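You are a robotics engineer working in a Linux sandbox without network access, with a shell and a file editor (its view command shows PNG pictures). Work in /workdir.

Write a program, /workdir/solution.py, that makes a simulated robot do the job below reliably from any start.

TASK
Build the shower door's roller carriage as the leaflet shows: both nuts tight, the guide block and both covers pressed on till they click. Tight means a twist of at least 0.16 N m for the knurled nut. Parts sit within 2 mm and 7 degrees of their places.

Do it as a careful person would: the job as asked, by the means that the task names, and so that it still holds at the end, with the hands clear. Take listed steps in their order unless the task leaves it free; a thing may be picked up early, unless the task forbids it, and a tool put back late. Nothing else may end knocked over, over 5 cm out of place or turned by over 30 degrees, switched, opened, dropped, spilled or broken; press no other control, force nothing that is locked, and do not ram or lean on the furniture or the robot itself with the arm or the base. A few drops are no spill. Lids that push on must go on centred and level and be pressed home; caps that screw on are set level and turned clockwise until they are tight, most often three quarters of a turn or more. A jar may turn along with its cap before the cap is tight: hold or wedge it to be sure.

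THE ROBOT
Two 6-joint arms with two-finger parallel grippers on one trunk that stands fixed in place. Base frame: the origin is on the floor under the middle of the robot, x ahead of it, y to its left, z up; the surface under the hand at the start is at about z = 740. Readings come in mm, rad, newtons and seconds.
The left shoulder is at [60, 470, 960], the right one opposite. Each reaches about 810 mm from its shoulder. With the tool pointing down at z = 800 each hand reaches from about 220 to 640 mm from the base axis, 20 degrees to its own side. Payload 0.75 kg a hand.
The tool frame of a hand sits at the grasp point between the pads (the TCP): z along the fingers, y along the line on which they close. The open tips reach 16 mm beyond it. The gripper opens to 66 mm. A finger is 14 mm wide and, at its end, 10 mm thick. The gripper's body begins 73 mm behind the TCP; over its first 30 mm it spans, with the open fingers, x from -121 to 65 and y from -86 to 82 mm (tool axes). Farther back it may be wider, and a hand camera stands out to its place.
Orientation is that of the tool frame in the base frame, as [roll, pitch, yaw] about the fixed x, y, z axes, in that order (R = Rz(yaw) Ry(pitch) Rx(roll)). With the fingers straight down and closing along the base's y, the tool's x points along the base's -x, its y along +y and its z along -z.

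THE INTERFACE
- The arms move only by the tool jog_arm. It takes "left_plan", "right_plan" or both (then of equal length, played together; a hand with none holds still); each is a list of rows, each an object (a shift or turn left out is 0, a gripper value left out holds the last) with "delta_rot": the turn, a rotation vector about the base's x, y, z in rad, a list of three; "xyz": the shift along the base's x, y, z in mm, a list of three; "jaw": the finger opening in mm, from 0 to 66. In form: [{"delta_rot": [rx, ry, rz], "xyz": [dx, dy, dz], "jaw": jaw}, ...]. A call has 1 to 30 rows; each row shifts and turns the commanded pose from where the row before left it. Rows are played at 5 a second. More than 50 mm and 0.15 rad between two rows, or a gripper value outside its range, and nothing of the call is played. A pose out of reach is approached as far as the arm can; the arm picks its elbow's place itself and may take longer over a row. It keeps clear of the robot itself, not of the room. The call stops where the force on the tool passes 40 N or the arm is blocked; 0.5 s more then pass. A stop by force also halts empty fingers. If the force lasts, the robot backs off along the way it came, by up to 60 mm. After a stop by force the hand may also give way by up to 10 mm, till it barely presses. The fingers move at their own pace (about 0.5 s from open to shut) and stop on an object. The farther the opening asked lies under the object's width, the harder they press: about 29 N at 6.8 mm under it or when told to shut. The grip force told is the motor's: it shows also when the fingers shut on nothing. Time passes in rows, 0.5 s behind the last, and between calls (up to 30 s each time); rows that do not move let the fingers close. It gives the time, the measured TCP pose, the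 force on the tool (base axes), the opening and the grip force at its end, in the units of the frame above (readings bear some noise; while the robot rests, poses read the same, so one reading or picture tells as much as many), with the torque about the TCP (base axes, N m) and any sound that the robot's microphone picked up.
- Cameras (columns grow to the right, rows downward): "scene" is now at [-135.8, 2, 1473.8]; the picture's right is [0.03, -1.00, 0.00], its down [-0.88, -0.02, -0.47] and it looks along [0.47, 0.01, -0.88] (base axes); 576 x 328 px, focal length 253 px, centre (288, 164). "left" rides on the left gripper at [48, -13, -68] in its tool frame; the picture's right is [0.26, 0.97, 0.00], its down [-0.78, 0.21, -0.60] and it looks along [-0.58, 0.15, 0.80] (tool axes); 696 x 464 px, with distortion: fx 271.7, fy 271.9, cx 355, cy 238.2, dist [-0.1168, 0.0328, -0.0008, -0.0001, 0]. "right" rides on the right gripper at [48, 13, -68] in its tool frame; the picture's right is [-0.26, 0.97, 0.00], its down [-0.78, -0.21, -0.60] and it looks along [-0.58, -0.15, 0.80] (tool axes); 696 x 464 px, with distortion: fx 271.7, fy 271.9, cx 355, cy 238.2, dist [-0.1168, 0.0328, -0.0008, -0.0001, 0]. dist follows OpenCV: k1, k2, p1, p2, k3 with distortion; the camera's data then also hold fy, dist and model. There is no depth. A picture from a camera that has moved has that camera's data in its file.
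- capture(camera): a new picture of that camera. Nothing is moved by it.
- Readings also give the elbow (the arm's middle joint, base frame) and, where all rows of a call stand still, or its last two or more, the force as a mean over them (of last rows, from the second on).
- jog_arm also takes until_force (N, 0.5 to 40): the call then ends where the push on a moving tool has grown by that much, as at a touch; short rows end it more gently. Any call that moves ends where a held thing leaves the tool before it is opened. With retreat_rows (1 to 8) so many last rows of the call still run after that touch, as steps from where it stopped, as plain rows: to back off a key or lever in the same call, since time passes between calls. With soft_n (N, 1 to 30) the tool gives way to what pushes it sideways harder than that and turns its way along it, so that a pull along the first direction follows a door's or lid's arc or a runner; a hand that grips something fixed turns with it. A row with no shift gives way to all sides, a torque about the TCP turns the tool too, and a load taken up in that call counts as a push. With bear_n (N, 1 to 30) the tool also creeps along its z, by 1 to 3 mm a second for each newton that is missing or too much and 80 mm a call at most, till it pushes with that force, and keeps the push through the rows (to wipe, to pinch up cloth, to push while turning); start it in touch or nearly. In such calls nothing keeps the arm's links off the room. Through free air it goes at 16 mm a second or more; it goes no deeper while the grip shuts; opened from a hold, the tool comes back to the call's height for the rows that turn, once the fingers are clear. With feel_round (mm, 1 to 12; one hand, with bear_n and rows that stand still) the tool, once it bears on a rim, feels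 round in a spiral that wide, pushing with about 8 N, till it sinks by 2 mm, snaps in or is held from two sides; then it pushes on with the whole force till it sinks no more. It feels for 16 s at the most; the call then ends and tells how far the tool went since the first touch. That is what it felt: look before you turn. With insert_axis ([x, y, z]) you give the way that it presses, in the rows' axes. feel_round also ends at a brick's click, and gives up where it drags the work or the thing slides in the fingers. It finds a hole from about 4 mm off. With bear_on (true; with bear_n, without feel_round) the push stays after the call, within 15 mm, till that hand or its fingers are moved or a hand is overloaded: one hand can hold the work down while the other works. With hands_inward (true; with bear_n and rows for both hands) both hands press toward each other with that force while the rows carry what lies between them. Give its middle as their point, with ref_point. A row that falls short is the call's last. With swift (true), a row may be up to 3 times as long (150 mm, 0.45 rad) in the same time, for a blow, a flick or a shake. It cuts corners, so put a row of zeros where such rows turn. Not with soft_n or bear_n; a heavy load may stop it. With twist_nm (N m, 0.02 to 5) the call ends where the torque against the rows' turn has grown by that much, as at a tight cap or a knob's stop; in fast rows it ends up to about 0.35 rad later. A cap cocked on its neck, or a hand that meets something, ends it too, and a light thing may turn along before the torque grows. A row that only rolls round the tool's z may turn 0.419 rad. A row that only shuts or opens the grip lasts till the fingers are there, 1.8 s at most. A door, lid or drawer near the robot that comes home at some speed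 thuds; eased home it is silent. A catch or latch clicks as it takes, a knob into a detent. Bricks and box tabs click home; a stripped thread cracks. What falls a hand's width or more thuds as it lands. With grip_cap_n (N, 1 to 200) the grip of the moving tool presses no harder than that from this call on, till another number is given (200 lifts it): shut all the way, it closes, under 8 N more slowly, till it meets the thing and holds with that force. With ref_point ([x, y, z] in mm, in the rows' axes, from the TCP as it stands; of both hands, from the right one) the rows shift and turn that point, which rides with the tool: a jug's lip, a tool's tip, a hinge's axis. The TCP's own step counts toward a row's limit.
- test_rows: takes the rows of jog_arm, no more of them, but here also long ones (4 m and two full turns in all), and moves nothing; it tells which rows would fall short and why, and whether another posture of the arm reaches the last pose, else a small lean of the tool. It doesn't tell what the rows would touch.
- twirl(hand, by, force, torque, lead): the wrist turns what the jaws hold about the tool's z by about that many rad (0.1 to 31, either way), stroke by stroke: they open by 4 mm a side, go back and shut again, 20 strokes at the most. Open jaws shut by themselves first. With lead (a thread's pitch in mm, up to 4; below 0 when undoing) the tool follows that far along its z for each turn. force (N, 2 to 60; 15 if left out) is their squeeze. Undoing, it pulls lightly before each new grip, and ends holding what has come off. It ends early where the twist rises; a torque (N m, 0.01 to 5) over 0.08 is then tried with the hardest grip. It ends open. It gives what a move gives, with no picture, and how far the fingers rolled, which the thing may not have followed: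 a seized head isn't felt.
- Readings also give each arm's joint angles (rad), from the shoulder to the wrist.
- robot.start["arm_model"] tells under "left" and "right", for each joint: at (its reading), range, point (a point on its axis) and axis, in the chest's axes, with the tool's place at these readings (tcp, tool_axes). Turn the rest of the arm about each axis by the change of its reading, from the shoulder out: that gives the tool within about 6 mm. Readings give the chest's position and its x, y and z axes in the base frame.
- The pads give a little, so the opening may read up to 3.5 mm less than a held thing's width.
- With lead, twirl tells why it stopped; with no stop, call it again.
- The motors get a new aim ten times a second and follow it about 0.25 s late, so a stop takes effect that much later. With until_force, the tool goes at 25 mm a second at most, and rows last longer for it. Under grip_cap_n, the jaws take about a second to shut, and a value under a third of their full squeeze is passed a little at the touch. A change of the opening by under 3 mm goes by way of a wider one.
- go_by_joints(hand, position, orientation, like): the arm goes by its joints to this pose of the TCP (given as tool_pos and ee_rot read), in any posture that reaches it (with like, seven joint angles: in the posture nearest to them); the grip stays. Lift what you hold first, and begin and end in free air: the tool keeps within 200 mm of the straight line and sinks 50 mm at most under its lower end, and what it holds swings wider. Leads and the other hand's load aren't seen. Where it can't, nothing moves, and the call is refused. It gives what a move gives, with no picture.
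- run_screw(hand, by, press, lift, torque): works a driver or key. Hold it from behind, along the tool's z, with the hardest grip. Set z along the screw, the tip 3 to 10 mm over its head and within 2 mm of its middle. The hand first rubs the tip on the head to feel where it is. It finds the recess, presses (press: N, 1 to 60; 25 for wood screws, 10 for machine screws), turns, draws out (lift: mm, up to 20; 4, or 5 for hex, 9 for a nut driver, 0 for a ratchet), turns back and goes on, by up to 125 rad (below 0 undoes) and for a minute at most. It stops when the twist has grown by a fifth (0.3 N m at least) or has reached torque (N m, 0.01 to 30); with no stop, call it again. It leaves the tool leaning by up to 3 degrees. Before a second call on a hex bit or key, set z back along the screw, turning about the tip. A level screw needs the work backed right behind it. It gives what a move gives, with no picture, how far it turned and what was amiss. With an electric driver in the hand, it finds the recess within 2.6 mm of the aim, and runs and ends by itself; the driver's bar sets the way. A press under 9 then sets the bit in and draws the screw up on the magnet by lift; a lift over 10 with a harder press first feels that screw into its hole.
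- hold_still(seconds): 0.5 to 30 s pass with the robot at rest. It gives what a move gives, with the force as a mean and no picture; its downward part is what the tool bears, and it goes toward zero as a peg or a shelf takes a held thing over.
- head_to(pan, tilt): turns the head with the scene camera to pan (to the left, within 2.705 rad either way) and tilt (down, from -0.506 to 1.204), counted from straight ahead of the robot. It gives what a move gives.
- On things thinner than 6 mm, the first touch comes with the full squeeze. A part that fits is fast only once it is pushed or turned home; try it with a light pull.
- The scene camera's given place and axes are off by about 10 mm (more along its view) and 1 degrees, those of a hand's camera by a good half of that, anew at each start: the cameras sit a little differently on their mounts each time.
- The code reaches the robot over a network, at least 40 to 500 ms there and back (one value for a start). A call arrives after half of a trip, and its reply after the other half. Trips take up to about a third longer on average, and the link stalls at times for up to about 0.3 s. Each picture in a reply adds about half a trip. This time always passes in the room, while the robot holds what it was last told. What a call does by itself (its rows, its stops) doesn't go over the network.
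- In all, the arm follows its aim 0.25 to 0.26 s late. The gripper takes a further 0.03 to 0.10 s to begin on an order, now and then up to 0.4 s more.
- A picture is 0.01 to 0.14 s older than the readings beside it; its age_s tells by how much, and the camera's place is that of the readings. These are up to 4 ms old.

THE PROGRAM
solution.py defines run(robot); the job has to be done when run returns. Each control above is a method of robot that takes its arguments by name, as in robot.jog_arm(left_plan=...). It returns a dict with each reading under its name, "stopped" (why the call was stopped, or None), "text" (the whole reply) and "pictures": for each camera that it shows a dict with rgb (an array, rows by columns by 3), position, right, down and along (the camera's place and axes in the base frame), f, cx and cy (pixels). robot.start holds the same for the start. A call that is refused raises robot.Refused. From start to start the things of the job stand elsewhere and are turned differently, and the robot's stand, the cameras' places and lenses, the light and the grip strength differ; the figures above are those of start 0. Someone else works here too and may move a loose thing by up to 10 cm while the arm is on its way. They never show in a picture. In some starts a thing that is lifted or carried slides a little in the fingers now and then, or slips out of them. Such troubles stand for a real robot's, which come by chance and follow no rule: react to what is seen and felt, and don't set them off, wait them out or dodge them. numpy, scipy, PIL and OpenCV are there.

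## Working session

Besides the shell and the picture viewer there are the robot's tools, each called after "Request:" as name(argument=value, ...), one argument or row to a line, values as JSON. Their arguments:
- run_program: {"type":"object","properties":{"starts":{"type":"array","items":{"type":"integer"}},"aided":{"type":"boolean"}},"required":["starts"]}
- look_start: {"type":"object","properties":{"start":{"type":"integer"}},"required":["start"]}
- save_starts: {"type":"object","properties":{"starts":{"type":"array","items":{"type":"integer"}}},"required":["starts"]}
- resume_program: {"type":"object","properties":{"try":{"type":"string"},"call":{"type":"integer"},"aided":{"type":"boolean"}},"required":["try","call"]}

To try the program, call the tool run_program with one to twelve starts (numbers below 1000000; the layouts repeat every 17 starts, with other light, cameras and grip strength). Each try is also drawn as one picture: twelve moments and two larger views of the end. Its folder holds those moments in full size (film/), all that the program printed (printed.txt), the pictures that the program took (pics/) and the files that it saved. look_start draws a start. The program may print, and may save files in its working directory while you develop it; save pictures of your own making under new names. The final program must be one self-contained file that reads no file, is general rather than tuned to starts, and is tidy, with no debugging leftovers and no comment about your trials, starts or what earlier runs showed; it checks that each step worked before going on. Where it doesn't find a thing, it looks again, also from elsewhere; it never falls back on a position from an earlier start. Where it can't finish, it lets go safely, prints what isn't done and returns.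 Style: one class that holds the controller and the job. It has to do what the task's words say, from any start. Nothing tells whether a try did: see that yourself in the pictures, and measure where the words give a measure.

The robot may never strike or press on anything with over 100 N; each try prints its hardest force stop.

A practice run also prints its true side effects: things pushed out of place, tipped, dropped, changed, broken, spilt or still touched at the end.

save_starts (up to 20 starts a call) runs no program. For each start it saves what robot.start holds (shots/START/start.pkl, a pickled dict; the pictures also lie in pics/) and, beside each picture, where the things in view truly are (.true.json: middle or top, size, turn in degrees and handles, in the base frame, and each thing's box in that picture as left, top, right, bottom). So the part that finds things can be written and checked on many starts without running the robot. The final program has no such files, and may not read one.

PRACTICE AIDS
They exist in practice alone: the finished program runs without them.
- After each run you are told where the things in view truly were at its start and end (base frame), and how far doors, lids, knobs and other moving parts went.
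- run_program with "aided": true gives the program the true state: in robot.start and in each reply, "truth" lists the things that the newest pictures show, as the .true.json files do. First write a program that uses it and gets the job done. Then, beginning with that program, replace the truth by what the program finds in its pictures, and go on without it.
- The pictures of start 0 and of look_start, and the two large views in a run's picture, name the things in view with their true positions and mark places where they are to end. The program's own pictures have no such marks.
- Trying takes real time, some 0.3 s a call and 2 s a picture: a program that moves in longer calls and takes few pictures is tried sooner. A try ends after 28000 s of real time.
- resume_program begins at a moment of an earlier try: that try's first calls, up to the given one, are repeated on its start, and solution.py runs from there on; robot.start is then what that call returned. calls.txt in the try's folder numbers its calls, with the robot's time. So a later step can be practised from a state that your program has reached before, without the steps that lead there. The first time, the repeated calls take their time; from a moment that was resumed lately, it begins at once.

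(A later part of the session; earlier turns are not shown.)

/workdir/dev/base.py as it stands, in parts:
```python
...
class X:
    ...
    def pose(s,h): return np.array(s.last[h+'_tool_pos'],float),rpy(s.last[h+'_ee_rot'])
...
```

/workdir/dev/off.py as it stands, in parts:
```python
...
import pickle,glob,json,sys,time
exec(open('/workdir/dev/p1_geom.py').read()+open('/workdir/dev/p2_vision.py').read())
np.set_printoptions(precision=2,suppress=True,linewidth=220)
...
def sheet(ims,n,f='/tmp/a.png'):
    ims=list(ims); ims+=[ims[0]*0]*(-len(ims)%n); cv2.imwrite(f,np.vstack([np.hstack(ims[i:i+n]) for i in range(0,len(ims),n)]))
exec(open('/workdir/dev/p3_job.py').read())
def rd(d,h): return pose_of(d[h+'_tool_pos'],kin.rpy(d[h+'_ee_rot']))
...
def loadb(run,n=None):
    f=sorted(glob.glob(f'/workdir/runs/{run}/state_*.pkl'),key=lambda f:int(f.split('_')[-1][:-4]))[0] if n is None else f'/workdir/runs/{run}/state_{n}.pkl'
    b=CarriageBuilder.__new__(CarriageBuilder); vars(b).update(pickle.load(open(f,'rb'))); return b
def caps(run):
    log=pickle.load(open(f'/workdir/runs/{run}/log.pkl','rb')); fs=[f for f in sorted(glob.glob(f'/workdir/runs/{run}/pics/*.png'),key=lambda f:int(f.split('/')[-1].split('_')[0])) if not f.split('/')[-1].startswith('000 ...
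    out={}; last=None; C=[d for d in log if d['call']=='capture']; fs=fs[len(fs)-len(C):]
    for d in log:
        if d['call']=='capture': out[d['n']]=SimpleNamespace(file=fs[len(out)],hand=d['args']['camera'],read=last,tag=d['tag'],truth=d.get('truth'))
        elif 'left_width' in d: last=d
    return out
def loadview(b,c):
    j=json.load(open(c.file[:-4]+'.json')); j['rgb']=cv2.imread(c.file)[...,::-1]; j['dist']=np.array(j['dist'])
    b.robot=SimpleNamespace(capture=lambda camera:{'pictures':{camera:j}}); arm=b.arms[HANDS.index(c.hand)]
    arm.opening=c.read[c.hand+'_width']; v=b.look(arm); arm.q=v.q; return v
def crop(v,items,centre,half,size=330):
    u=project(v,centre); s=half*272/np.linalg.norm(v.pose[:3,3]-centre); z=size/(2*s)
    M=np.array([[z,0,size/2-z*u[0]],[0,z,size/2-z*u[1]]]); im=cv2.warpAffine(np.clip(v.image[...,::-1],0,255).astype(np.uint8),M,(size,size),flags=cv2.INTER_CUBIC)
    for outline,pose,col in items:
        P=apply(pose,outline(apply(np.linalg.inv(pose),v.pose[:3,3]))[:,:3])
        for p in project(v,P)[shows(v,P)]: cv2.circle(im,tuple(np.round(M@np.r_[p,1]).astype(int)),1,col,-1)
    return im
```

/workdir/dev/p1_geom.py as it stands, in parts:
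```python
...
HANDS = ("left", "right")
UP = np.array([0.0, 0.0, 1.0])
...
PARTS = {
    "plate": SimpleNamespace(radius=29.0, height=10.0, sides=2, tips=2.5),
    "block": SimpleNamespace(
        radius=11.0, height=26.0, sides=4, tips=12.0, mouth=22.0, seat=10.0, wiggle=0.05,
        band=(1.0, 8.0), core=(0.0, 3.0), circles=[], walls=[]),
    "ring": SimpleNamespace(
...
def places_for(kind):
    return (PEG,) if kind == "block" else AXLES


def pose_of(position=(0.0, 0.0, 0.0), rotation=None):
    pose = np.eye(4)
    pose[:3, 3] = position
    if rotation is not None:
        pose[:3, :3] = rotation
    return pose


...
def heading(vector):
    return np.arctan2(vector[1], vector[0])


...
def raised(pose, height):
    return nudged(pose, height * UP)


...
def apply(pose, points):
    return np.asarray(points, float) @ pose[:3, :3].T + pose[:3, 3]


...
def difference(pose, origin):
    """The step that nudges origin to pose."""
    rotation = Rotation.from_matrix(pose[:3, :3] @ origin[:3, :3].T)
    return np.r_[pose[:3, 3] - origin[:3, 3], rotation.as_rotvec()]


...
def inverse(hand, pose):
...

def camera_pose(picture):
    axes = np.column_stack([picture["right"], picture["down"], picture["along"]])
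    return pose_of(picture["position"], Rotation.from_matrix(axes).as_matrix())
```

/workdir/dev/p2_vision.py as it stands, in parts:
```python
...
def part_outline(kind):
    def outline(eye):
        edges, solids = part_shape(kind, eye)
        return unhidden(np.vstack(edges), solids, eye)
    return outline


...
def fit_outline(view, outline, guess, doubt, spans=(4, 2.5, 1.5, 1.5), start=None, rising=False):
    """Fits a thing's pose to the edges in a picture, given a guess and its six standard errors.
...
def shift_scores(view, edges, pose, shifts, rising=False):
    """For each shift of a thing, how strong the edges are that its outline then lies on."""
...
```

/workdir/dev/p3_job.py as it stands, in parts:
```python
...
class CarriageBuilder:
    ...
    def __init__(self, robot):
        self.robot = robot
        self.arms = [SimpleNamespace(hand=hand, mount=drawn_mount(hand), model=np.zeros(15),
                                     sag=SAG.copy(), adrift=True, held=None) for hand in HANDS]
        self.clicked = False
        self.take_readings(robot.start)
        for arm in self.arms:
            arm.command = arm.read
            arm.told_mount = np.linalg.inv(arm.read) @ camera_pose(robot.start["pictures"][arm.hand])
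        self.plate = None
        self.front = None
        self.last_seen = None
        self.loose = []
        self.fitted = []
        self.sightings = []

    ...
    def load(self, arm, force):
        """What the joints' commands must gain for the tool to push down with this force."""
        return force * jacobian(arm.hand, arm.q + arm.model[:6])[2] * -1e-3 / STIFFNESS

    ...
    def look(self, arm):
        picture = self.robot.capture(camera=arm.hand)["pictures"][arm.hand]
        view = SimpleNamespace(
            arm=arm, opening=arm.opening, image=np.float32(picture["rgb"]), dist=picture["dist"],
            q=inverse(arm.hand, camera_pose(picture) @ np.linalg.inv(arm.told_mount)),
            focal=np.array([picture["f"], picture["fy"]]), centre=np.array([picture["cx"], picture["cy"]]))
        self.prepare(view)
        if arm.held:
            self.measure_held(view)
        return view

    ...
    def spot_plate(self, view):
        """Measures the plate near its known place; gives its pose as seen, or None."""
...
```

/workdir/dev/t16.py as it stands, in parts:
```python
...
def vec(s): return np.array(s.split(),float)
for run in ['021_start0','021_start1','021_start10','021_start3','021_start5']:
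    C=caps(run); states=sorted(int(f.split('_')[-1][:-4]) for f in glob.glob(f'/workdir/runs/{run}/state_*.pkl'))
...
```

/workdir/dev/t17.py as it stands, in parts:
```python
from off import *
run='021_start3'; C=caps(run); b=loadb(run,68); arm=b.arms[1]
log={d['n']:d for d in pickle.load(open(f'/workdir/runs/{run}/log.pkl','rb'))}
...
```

View /tmp/a.png

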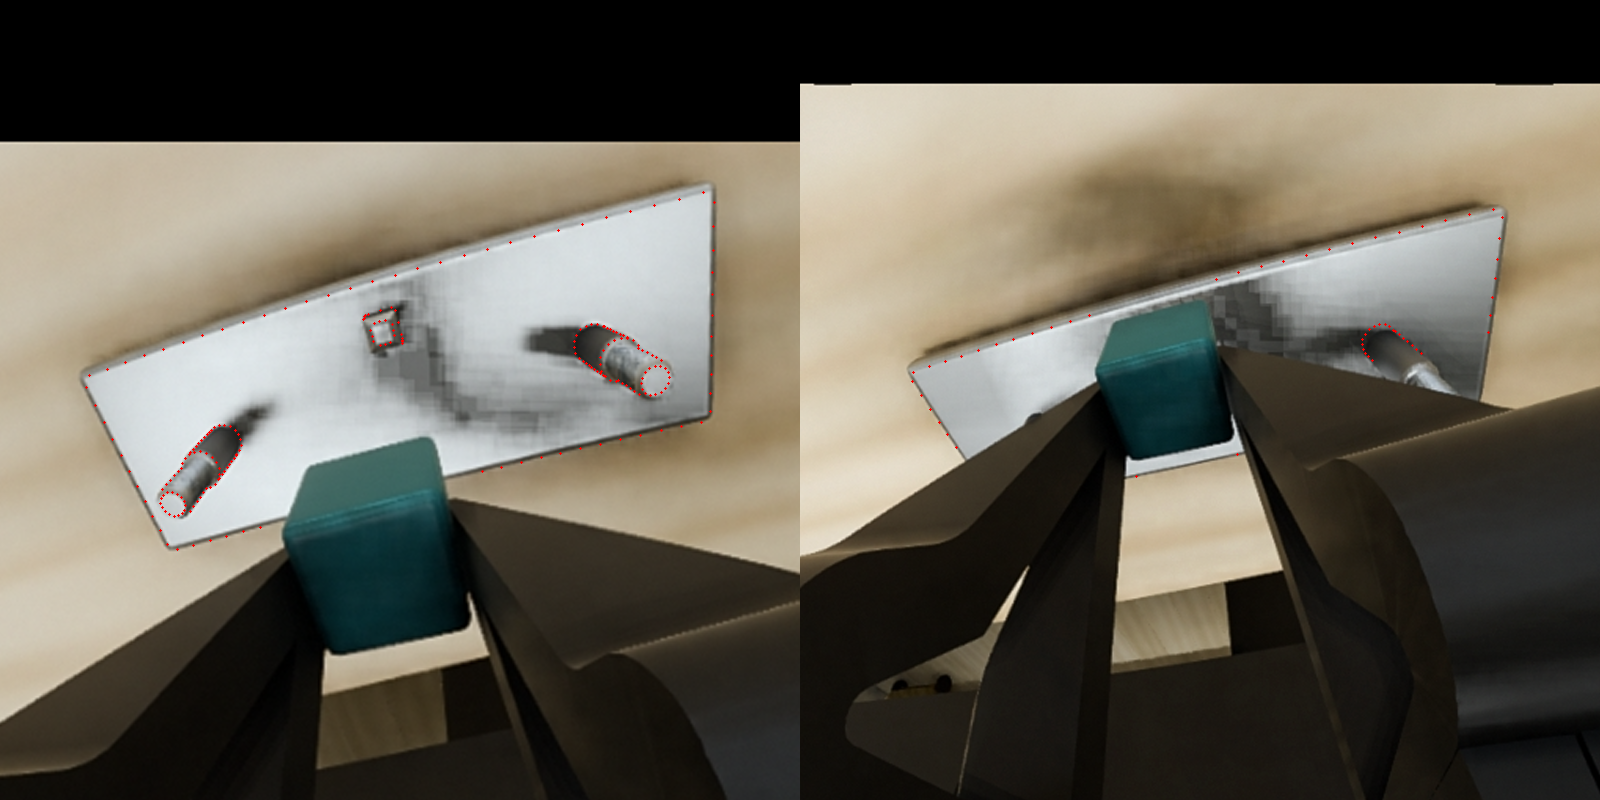

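```bash
cd /workdir/dev; export OMP_NUM_THREADS=1; cat > t18.py <<'E'
from off import *
for run in ['021_start3','021_start10']:
    C=caps(run); b=loadb(run)
    for n,c in list(C.items())[:46]:
        if c.hand!='right': continue
        j=json.load(open(c.file[:-4]+'.json')); arm=b.arms[HANDS.index(c.hand)]; R=rd(c.read,c.hand)
        T=camera_pose(j)@np.linalg.inv(arm.told_mount)
        print(run,n,c.hand,'yaw %4.0f'%np.degrees(heading(R[:,0])),'base diff',difference(T,R)*[1,1,1,57,57,57],'in tool',difference(np.linalg.inv(R)@T,np.eye(4))[:3],j.get('age_s'))
E
python3 t18.py
```

```text
021_start3 18 right yaw  180 base diff [-0.56 -0.22 -0.15  0.07  0.   -0.01] in tool [ 0.52 -0.22  0.26] 0.039
021_start3 20 right yaw -180 base diff [-0.25 -0.01 -0.3   0.04 -0.03  0.01] in tool [ 0.25 -0.01  0.3 ] 0.023
021_start3 22 right yaw  180 base diff [ 0.05 -0.03  0.01 -0.   -0.06 -0.07] in tool [-0.05 -0.03  0.  ] 0.045
021_start3 24 right yaw  180 base diff [ 0.12 -0.4  -0.1  -0.01 -0.03 -0.03] in tool [-0.1  -0.4   0.13] 0.042
021_start3 26 right yaw -180 base diff [-0.37 -0.21  0.2   0.06 -0.05 -0.07] in tool [ 0.37 -0.21 -0.21] 0.046
021_start3 28 right yaw  180 base diff [-0.91 -0.13  0.32  0.02 -0.07 -0.04] in tool [ 0.96 -0.13 -0.13] 0.047
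021_start3 30 right yaw  149 base diff [-0.93  0.22  0.19  0.   -0.07 -0.01] in tool [ 0.91 -0.29 -0.19] 0.045
021_start3 32 right yaw -167 base diff [-0.16 -0.83  0.04  0.1  -0.02  0.  ] in tool [ 0.35 -0.77 -0.03] 0.025
021_start3 34 right yaw -132 base diff [ 0.84 -0.6   0.3   0.15  0.09 -0.02] in tool [-0.03 -1.02 -0.34] 0.048
021_start3 36 right yaw  -99 base diff [ 1.79  0.37 -0.06  0.15  0.16  0.03] in tool [-0.62 -1.71  0.17] 0.023
021_start3 38 right yaw  -64 base diff [ 1.86  1.05 -0.28  0.1   0.21 -0.03] in tool [-0.12 -2.15  0.21] 0.033
021_start3 40 right yaw  -18 base diff [ 1.5   2.39  0.04 -0.06  0.3  -0.  ] in tool [ 0.69 -2.74 -0.08] 0.043
021_start3 56 right yaw -131 base diff [ 0.96 -0.23 -0.38  0.14 -0.01 -0.01] in tool [-0.43 -0.89  0.38] 0.036
021_start3 59 right yaw -133 base diff [ 1.21 -0.16 -0.39  0.11 -0.02 -0.01] in tool [-0.65 -1.02  0.44] 0.039
021_start3 63 right yaw -139 base diff [ 1.29 -0.34 -0.04  0.11  0.12  0.  ] in tool [-0.73 -1.11  0.1 ] 0.039
021_start3 70 right yaw -138 base diff [ 0.93 -0.33 -0.01  0.11  0.02 -0.01] in tool [-0.46 -0.87 -0.02] 0.025
021_start3 73 right yaw -140 base diff [ 0.53 -0.39 -0.07  0.15  0.02 -0.01] in tool [-0.16 -0.64  0.04] 0.039
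021_start3 77 right yaw   -2 base diff [ 1.21  2.99  0.07 -0.03  0.28  0.03] in tool [ 1.12 -3.03 -0.08] 0.041
021_start3 79 right yaw   -2 base diff [ 1.01  2.74  0.17 -0.01  0.25 -0.02] in tool [ 0.92 -2.77 -0.19] 0.037
021_start3 128 right yaw    0 base diff [ 1.17  2.85  0.52 -0.03  0.27 -0.01] in tool [ 1.16 -2.84 -0.61] 0.027
021_start3 130 right yaw -127 base diff [ 0.99 -0.42 -0.13  0.12 -0.03 -0.03] in tool [-0.25 -1.05  0.1 ] 0.037
021_start3 133 right yaw -127 base diff [ 1.37 -0.03 -0.05  0.15  0.12 -0.01] in tool [-0.8  -1.11  0.01] 0.043
021_start3 137 right yaw -161 base diff [ 0.29 -0.47 -0.29  0.12 -0.05 -0.04] in tool [-0.14 -0.54  0.28] 0.022
021_start3 139 right yaw -161 base diff [ 0.09 -0.04 -0.02  0.05  0.05 -0.06] in tool [-0.08 -0.07  0.02] 0.045
021_start3 151 right yaw -160 base diff [ 0.27 -0.36  0.24  0.07  0.05 -0.08] in tool [-0.12 -0.43 -0.25] 0.018
021_start3 154 right yaw   -7 base diff [ 1.06  2.77  0.35 -0.02  0.24 -0.04] in tool [ 0.65 -2.88 -0.42] 0.038
021_start3 158 right yaw   -7 base diff [ 1.36  2.42 -0.08 -0.01  0.31  0.03] in tool [ 1.04 -2.58 -0.05] 0.039
021_start3 163 right yaw -137 base diff [ 0.8  -0.17 -0.    0.1   0.02  0.01] in tool [-0.47 -0.66  0.02] 0.043
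021_start10 18 right yaw  180 base diff [-0.22 -0.32  0.36 -0.05  0.01  0.05] in tool [ 0.29 -0.32 -0.31] 0.055
021_start10 20 right yaw -180 base diff [-0.07 -0.2   0.46 -0.05  0.02 -0.02] in tool [ 0.07 -0.2  -0.45] 0.027
021_start10 22 right yaw  180 base diff [ 0.3  -0.27  0.05 -0.05 -0.03 -0.03] in tool [-0.31 -0.27  0.02] 0.024
021_start10 24 right yaw -180 base diff [ 0.07 -0.23 -0.17  0.02  0.04 -0.02] in tool [-0.03 -0.23  0.18] 0.039
021_start10 26 right yaw  180 base diff [-0.19 -0.09  0.01 -0.06  0.03 -0.07] in tool [ 0.19 -0.09 -0.01] 0.034
021_start10 28 right yaw  180 base diff [-0.29 -0.52  0.36 -0.02 -0.04 -0.07] in tool [ 0.35 -0.52 -0.3 ] 0.05
021_start10 30 right yaw  151 base diff [-0.35  0.42 -0.01 -0.18 -0.05 -0.24] in tool [0.51 0.2  0.01] 0.038
021_start10 32 right yaw -163 base diff [ 0.22 -0.12  0.53 -0.05 -0.01 -0.04] in tool [-0.18 -0.19 -0.53] 0.026
021_start10 34 right yaw -127 base diff [ 0.6  -0.86  0.03  0.04 -0.02 -0.07] in tool [ 0.32 -1.    0.05] 0.043
021_start10 36 right yaw  -92 base diff [ 1.3  -0.06 -0.03  0.04  0.07 -0.03] in tool [ 0.01 -1.3   0.05] 0.028
021_start10 38 right yaw  -57 base diff [ 1.66 -0.44  0.43  0.04  0.04 -0.03] in tool [ 1.28 -1.15 -0.41] 0.038
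021_start10 40 right yaw  -11 base diff [ 1.8   0.33 -0.05  0.05  0.07  0.06] in tool [ 1.71 -0.66  0.07] 0.045
021_start10 56 right yaw -146 base diff [ 0.45 -0.78  0.1   0.06  0.   -0.  ] in tool [ 0.07 -0.9  -0.08] 0.054
021_start10 59 right yaw -147 base diff [ 0.53 -0.62  0.12  0.07 -0.07 -0.02] in tool [-0.1  -0.81 -0.11] 0.033
021_start10 63 right yaw -178 base diff [ 0.12 -0.17  0.09 -0.07  0.01 -0.05] in tool [-0.11 -0.17 -0.08] 0.044
021_start10 65 right yaw -178 base diff [-0.09 -0.32 -0.05 -0.03  0.03 -0.03] in tool [ 0.1  -0.32  0.05] 0.033
021_start10 74 right yaw -178 base diff [ 0.28 -0.19  0.14  0.04 -0.08 -0.04] in tool [-0.27 -0.2  -0.13] 0.024
021_start10 76 right yaw -124 base diff [ 0.58 -0.49 -0.15 -0.02  0.06  0.01] in tool [ 0.08 -0.75  0.16] 0.047
021_start10 79 right yaw -124 base diff [ 0.7  -0.46  0.12  0.02  0.02 -0.07] in tool [-0.01 -0.84 -0.11] 0.035
021_start10 83 right yaw -139 base diff [ 0.68 -0.53 -0.2   0.12  0.01  0.05] in tool [-0.16 -0.85  0.22] 0.031
021_start10 85 right yaw -138 base diff [ 0.71 -0.8  -0.34 -0.01  0.01 -0.01] in tool [ 0.   -1.06  0.35] 0.042
021_start10 96 right yaw -138 base diff [ 0.47 -0.39  0.17  0.03 -0.09 -0.09] in tool [-0.09 -0.61 -0.16] 0.046
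```

```bash
cd /workdir/dev; export OMP_NUM_THREADS=1
python3 - <<'E'
import re
s=open('p3_job.py').read()
s=s.replace('''            arm.told_mount = np.linalg.inv(arm.read) @ camera_pose(robot.start["pictures"][arm.hand])
''','')
s=s.replace('''            arm=arm, opening=arm.opening, image=np.float32(picture["rgb"]), dist=picture["dist"],
            q=inverse(arm.hand, camera_pose(picture) @ np.linalg.inv(arm.told_mount)),
''','''            arm=arm, q=arm.q, opening=arm.opening, image=np.float32(picture["rgb"]), dist=picture["dist"],
''')
open('p3_job.py','w').write(s)
s=open('p1_geom.py').read()
i=s.index('\n\ndef camera_pose'); s=s[:i]
open('p1_geom.py','w').write(s)
s=open('off.py').read()
s=s.replace("arm.opening=c.read[c.hand+'_width']; v=b.look(arm); arm.q=v.q; return v","arm.opening=c.read[c.hand+'_width']; arm.q=inverse(c.hand,rd(c.read,c.hand)); return b.look(arm)")
open('off.py','w').write(s)
E
cat > t19.py <<'E'
from off import *
import re
def on_post(view,kind,post,low,high):
    outline=part_outline(kind); heights=np.arange(low,high,0.4)
    edges=outline(apply(np.linalg.inv(raised(post,low)),view.pose[:3,3]))
    scores=shift_scores(view,edges,post,heights[:,None]*UP)
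    fit=fit_outline(view,outline,raised(post,heights[scores.argmax()]),(0.3,0.3,2.0,0.002,0.002,0.002),(2.5,2,1.5))
    return fit.pose[2,3]-post[2,3],fit,scores.max()
ims=[]
for run in ['021_start0','021_start1','021_start10','021_start3','021_start5']:
    C=caps(run); states=sorted(int(f.split('_')[-1][:-4]) for f in glob.glob(f'/workdir/runs/{run}/state_*.pkl'))
    for l in open(f'/workdir/runs/{run}/printed.txt'):
        m=re.match(r'\[(\d+)\] plan (\w+) (\w+).*-> (.*) yaw (\S+)',l)
        if m: kind,hand,pl=m[2],m[3],m[4]
        m=re.match(r'\[(\d+)\] INSPECT.* foot (\d+)',l)
        if m:
            n=int(m[1]); b=loadb(run,n); part=b.fitted.pop(); v=loadview(b,C[n]); p=b.spot_plate(v)
            if p is None: print(run,n,kind,'no plate'); continue
            post=p@pose_of((*part.place,0))
            h,f,sc=on_post(v,kind,post,PARTS[kind].seat-4,62)
            # absent test: other axle
            o=[a for a in places_for(kind) if a!=part.place]; txt=''
            if o and not any(q.kind==kind for q in b.fitted):
                h2,f2,sc2=on_post(v,kind,p@pose_of((*o[0],0)),PARTS[kind].seat-4,62); txt='absent: %.1f m%.2f s%.2f sc%.2f'%(h2,f2.match,f2.seen,sc2)
            print(run,n,kind.ljust(7),'true',m[2],'est %.1f m%.2f s%.2f sc%.2f'%(h,f.match,f.seen,sc),txt)
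            if run in('021_start1','021_start0'): ims.append(crop(v,[(part_outline(kind),f.pose,(0,0,255))],f.pose[:3,3]+8*UP,36,270))
sheet(ims,6)
E
python3 t19.py
```

```text
021_start0 72 block   true 10 est 9.4 m0.97 s1.00 sc2.34 
021_start0 96 ring    true 10 est 9.1 m0.79 s1.00 sc1.92 absent: 14.8 m0.22 s1.00 sc0.79
021_start0 135 ring    true 10 est 10.6 m0.79 s1.00 sc1.97 
021_start0 156 bearing true 20 est 22.0 m0.83 s1.00 sc1.94 absent: 14.5 m0.18 s0.14 sc0.23
021_start0 178 bearing true 20 est 22.0 m0.89 s1.00 sc1.79 
021_start0 212 wheel   true 19 est 19.6 m0.80 s1.00 sc1.83 absent: 16.0 m0.46 s0.49 sc1.02
021_start0 250 wheel   true 19 est 18.8 m0.82 s1.00 sc1.69 
021_start0 338 nut     true 35 est 34.9 m0.81 s1.00 sc2.31 absent: 34.2 m0.26 s1.00 sc0.81
021_start0 463 nut     true 34 est 35.0 m0.79 s1.00 sc1.50 
021_start0 499 cover   true 39 est 36.9 m0.88 s1.00 sc1.82 absent: 34.5 m0.00 s0.00 sc0.09Traceback (most recent call last):
  File "/workdir/dev/t19.py", line 17, in <module>
    n=int(m[1]); b=loadb(run,n); part=b.fitted.pop(); v=loadview(b,C[n]); p=b.spot_plate(v)
                   ~~~~~^^^^^^^
  File "/workdir/dev/off.py", line 41, in loadb
    b=CarriageBuilder.__new__(CarriageBuilder); vars(b).update(pickle.load(open(f,'rb'))); return b
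                                                                           ~~~~^^^^^^^^
FileNotFoundError: [Errno 2] No such file or directory: '/workdir/runs/021_start0/state_541.pkl'
```

View /tmp/a.png

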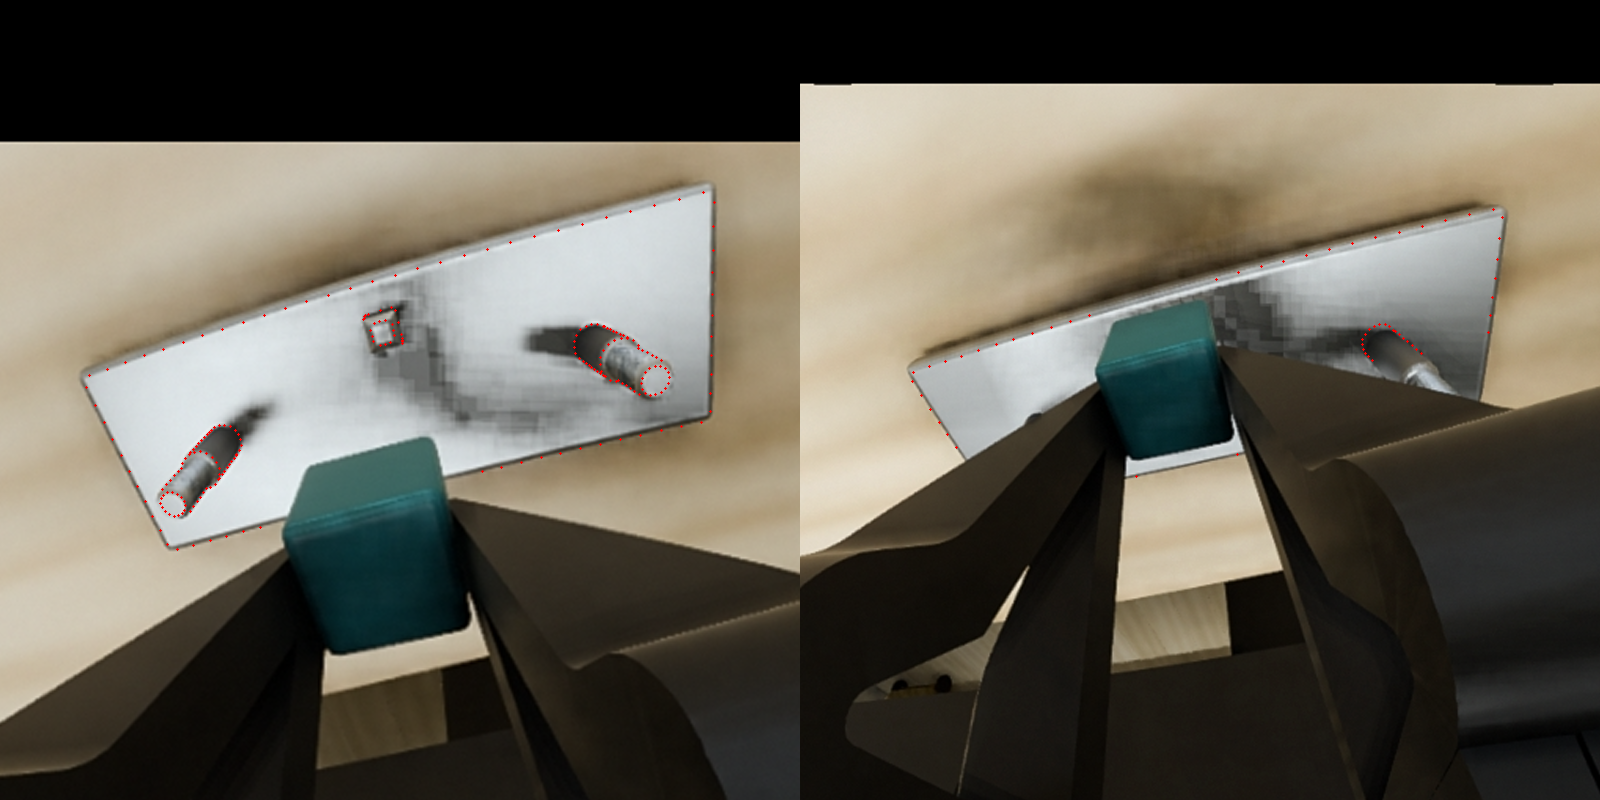

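```bash
cd /workdir/dev; export OMP_NUM_THREADS=1; sed -i 's/        if m:\n            n=int/XX/; s/n=int(m\[1\]); b=loadb(run,n)/n=int(m[1])\n            if n not in states: continue\n            b=loadb(run,n)/' t19.py; python3 t19.py | tail -n +11; tail -c 200 p1_geom.py | cat -A | tail -3
```

```text
021_start1 92 block   true 10 est 9.2 m0.92 s1.00 sc2.50 
021_start1 115 ring    true 10 est 12.9 m0.72 s1.00 sc2.07 absent: 7.9 m0.19 s1.00 sc0.80
021_start1 141 ring    true 10 est 13.4 m0.74 s1.00 sc2.11 
021_start1 164 bearing true 20 est 23.5 m0.86 s1.00 sc1.85 absent: 14.3 m0.17 s0.31 sc0.33
021_start1 187 bearing true 20 est 20.1 m0.83 s1.00 sc2.02 
021_start1 209 wheel   true 19 est 19.3 m0.78 s1.00 sc1.93 absent: 15.8 m0.42 s0.60 sc1.16
021_start1 238 wheel   true 19 est 19.8 m0.88 s1.00 sc1.80 
021_start1 343 nut     true 34 est 35.2 m0.79 s1.00 sc1.93 absent: 30.9 m0.21 s1.00 sc1.12
021_start1 431 nut     true 36 est 36.5 m0.69 s1.00 sc1.86 
021_start1 452 cover   true 39 est 38.1 m0.92 s1.00 sc1.86 absent: 36.2 m0.12 s0.33 sc0.21
021_start10 74 block   true 10 est 8.0 m0.81 s1.00 sc2.31 
021_start10 96 ring    true 10 est 11.6 m0.90 s1.00 sc2.13 absent: 17.7 m0.00 s0.00 sc0.29
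021_start10 156 ring    true 10 est 11.7 m0.84 s1.00 sc2.03 
021_start10 177 bearing true 20 est 20.4 m0.82 s1.00 sc1.90 absent: 19.8 m0.15 s1.00 sc0.70
021_start10 202 bearing true 20 est 22.1 m0.81 s1.00 sc1.96 
021_start10 222 wheel   true 19 est 18.3 m0.78 s1.00 sc1.75 absent: 49.9 m0.33 s0.18 sc0.70
021_start10 241 wheel   true 19 est 17.3 m0.82 s1.00 sc2.07 
021_start10 348 nut no plate
021_start3 128 block   true 10 est 9.6 m0.86 s1.00 sc2.25 
021_start3 151 ring    true 10 est 10.4 m0.81 s1.00 sc1.83 absent: 7.4 m0.21 s0.93 sc0.87
021_start3 191 ring    true 10 est 8.0 m0.66 s1.00 sc1.90 
021_start3 212 bearing true 20 est 22.0 m0.76 s1.00 sc1.90 absent: 16.0 m0.00 s0.00 sc0.00
021_start3 234 bearing true 20 est 21.9 m0.83 s1.00 sc1.78 
021_start3 253 wheel   true 19 est 18.2 m0.64 s1.00 sc1.60 absent: 16.8 m0.42 s0.43 sc0.94
021_start5 110 block   true 10 est 8.5 m0.98 s1.00 sc2.31 
021_start5 135 ring    true 10 est 11.0 m0.71 s1.00 sc2.02 absent: 12.2 m0.00 s0.23 sc0.19
021_start5 174 ring    true 10 est 9.1 m0.69 s1.00 sc2.11 
021_start5 197 bearing true 20 est 22.3 m0.75 s1.00 sc1.87 absent: 16.0 m0.00 s0.00 sc0.00
021_start5 232 bearing true 20 est 20.0 m0.68 s1.00 sc1.86 
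def best(options):$
    """The option with the highest score, or None."""$
    return max(filter(None, options), key=lambda option: option.score, default=None)$
```

View /tmp/a.png

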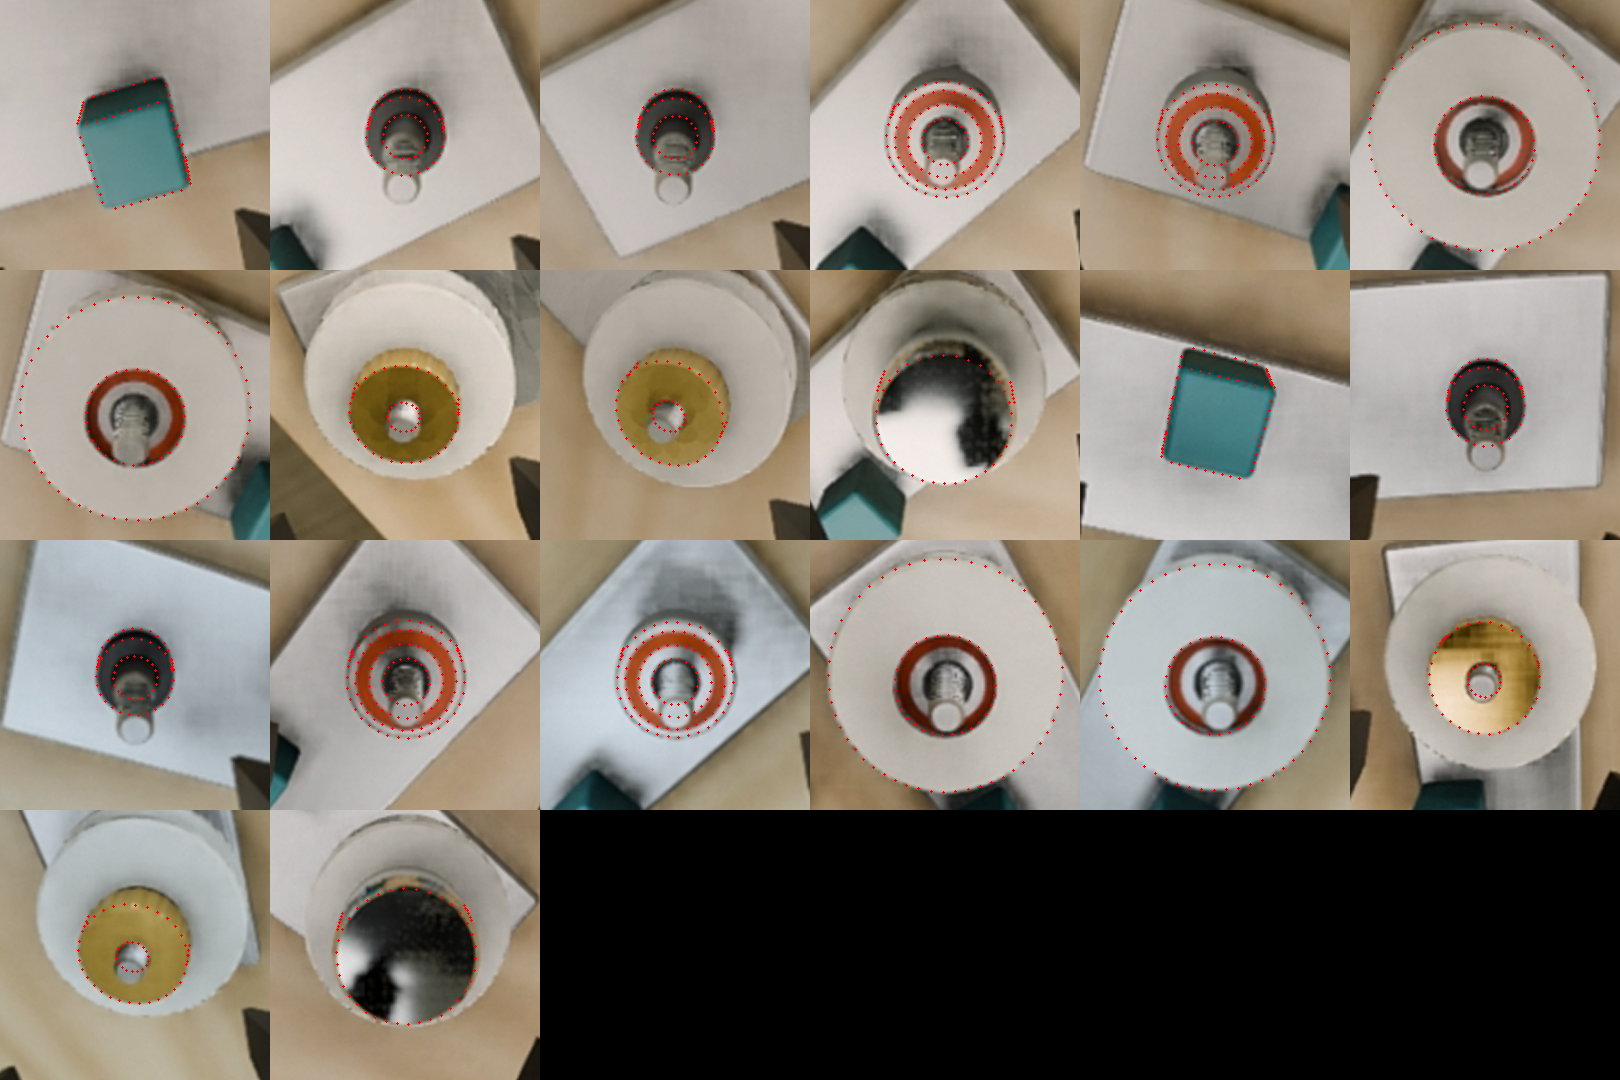

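```bash
cd /workdir; ls; ls dev; wc -l dev/p*.py
```

```text
dev
pics
runs
shots
solution.py
start0
ba.pkl
ba.py
base.py
dbg.py
dbgc.py
e1.py
e10.py
e2.py
e3.py
e4.py
e5.py
e6.py
e7.py
e8.py
e9.py
errs.py
finger.pkl
fitfinger.py
fitfinger2.py
fitplate.py
full.py
kfit.py
kin.py
mk.py
mkviews.py
off.py
p1_geom.py
p1_old.txt
p2_vision.py
p3_job.py
p3_old.txt
pnp.pkl
pnp.py
t1.py
t10.py
t11.py
t12.py
t13.py
t14.py
t15.py
t16.py
t17.py
t18.py
t19.py
t2.py
t3.py
t4.py
t5.py
t6.py
t7.py
t8.py
t9.py
views.pkl
vis.py
  250 dev/p1_geom.py
  370 dev/p2_vision.py
  971 dev/p3_job.py
   48 dev/pnp.py
 1639 total
```

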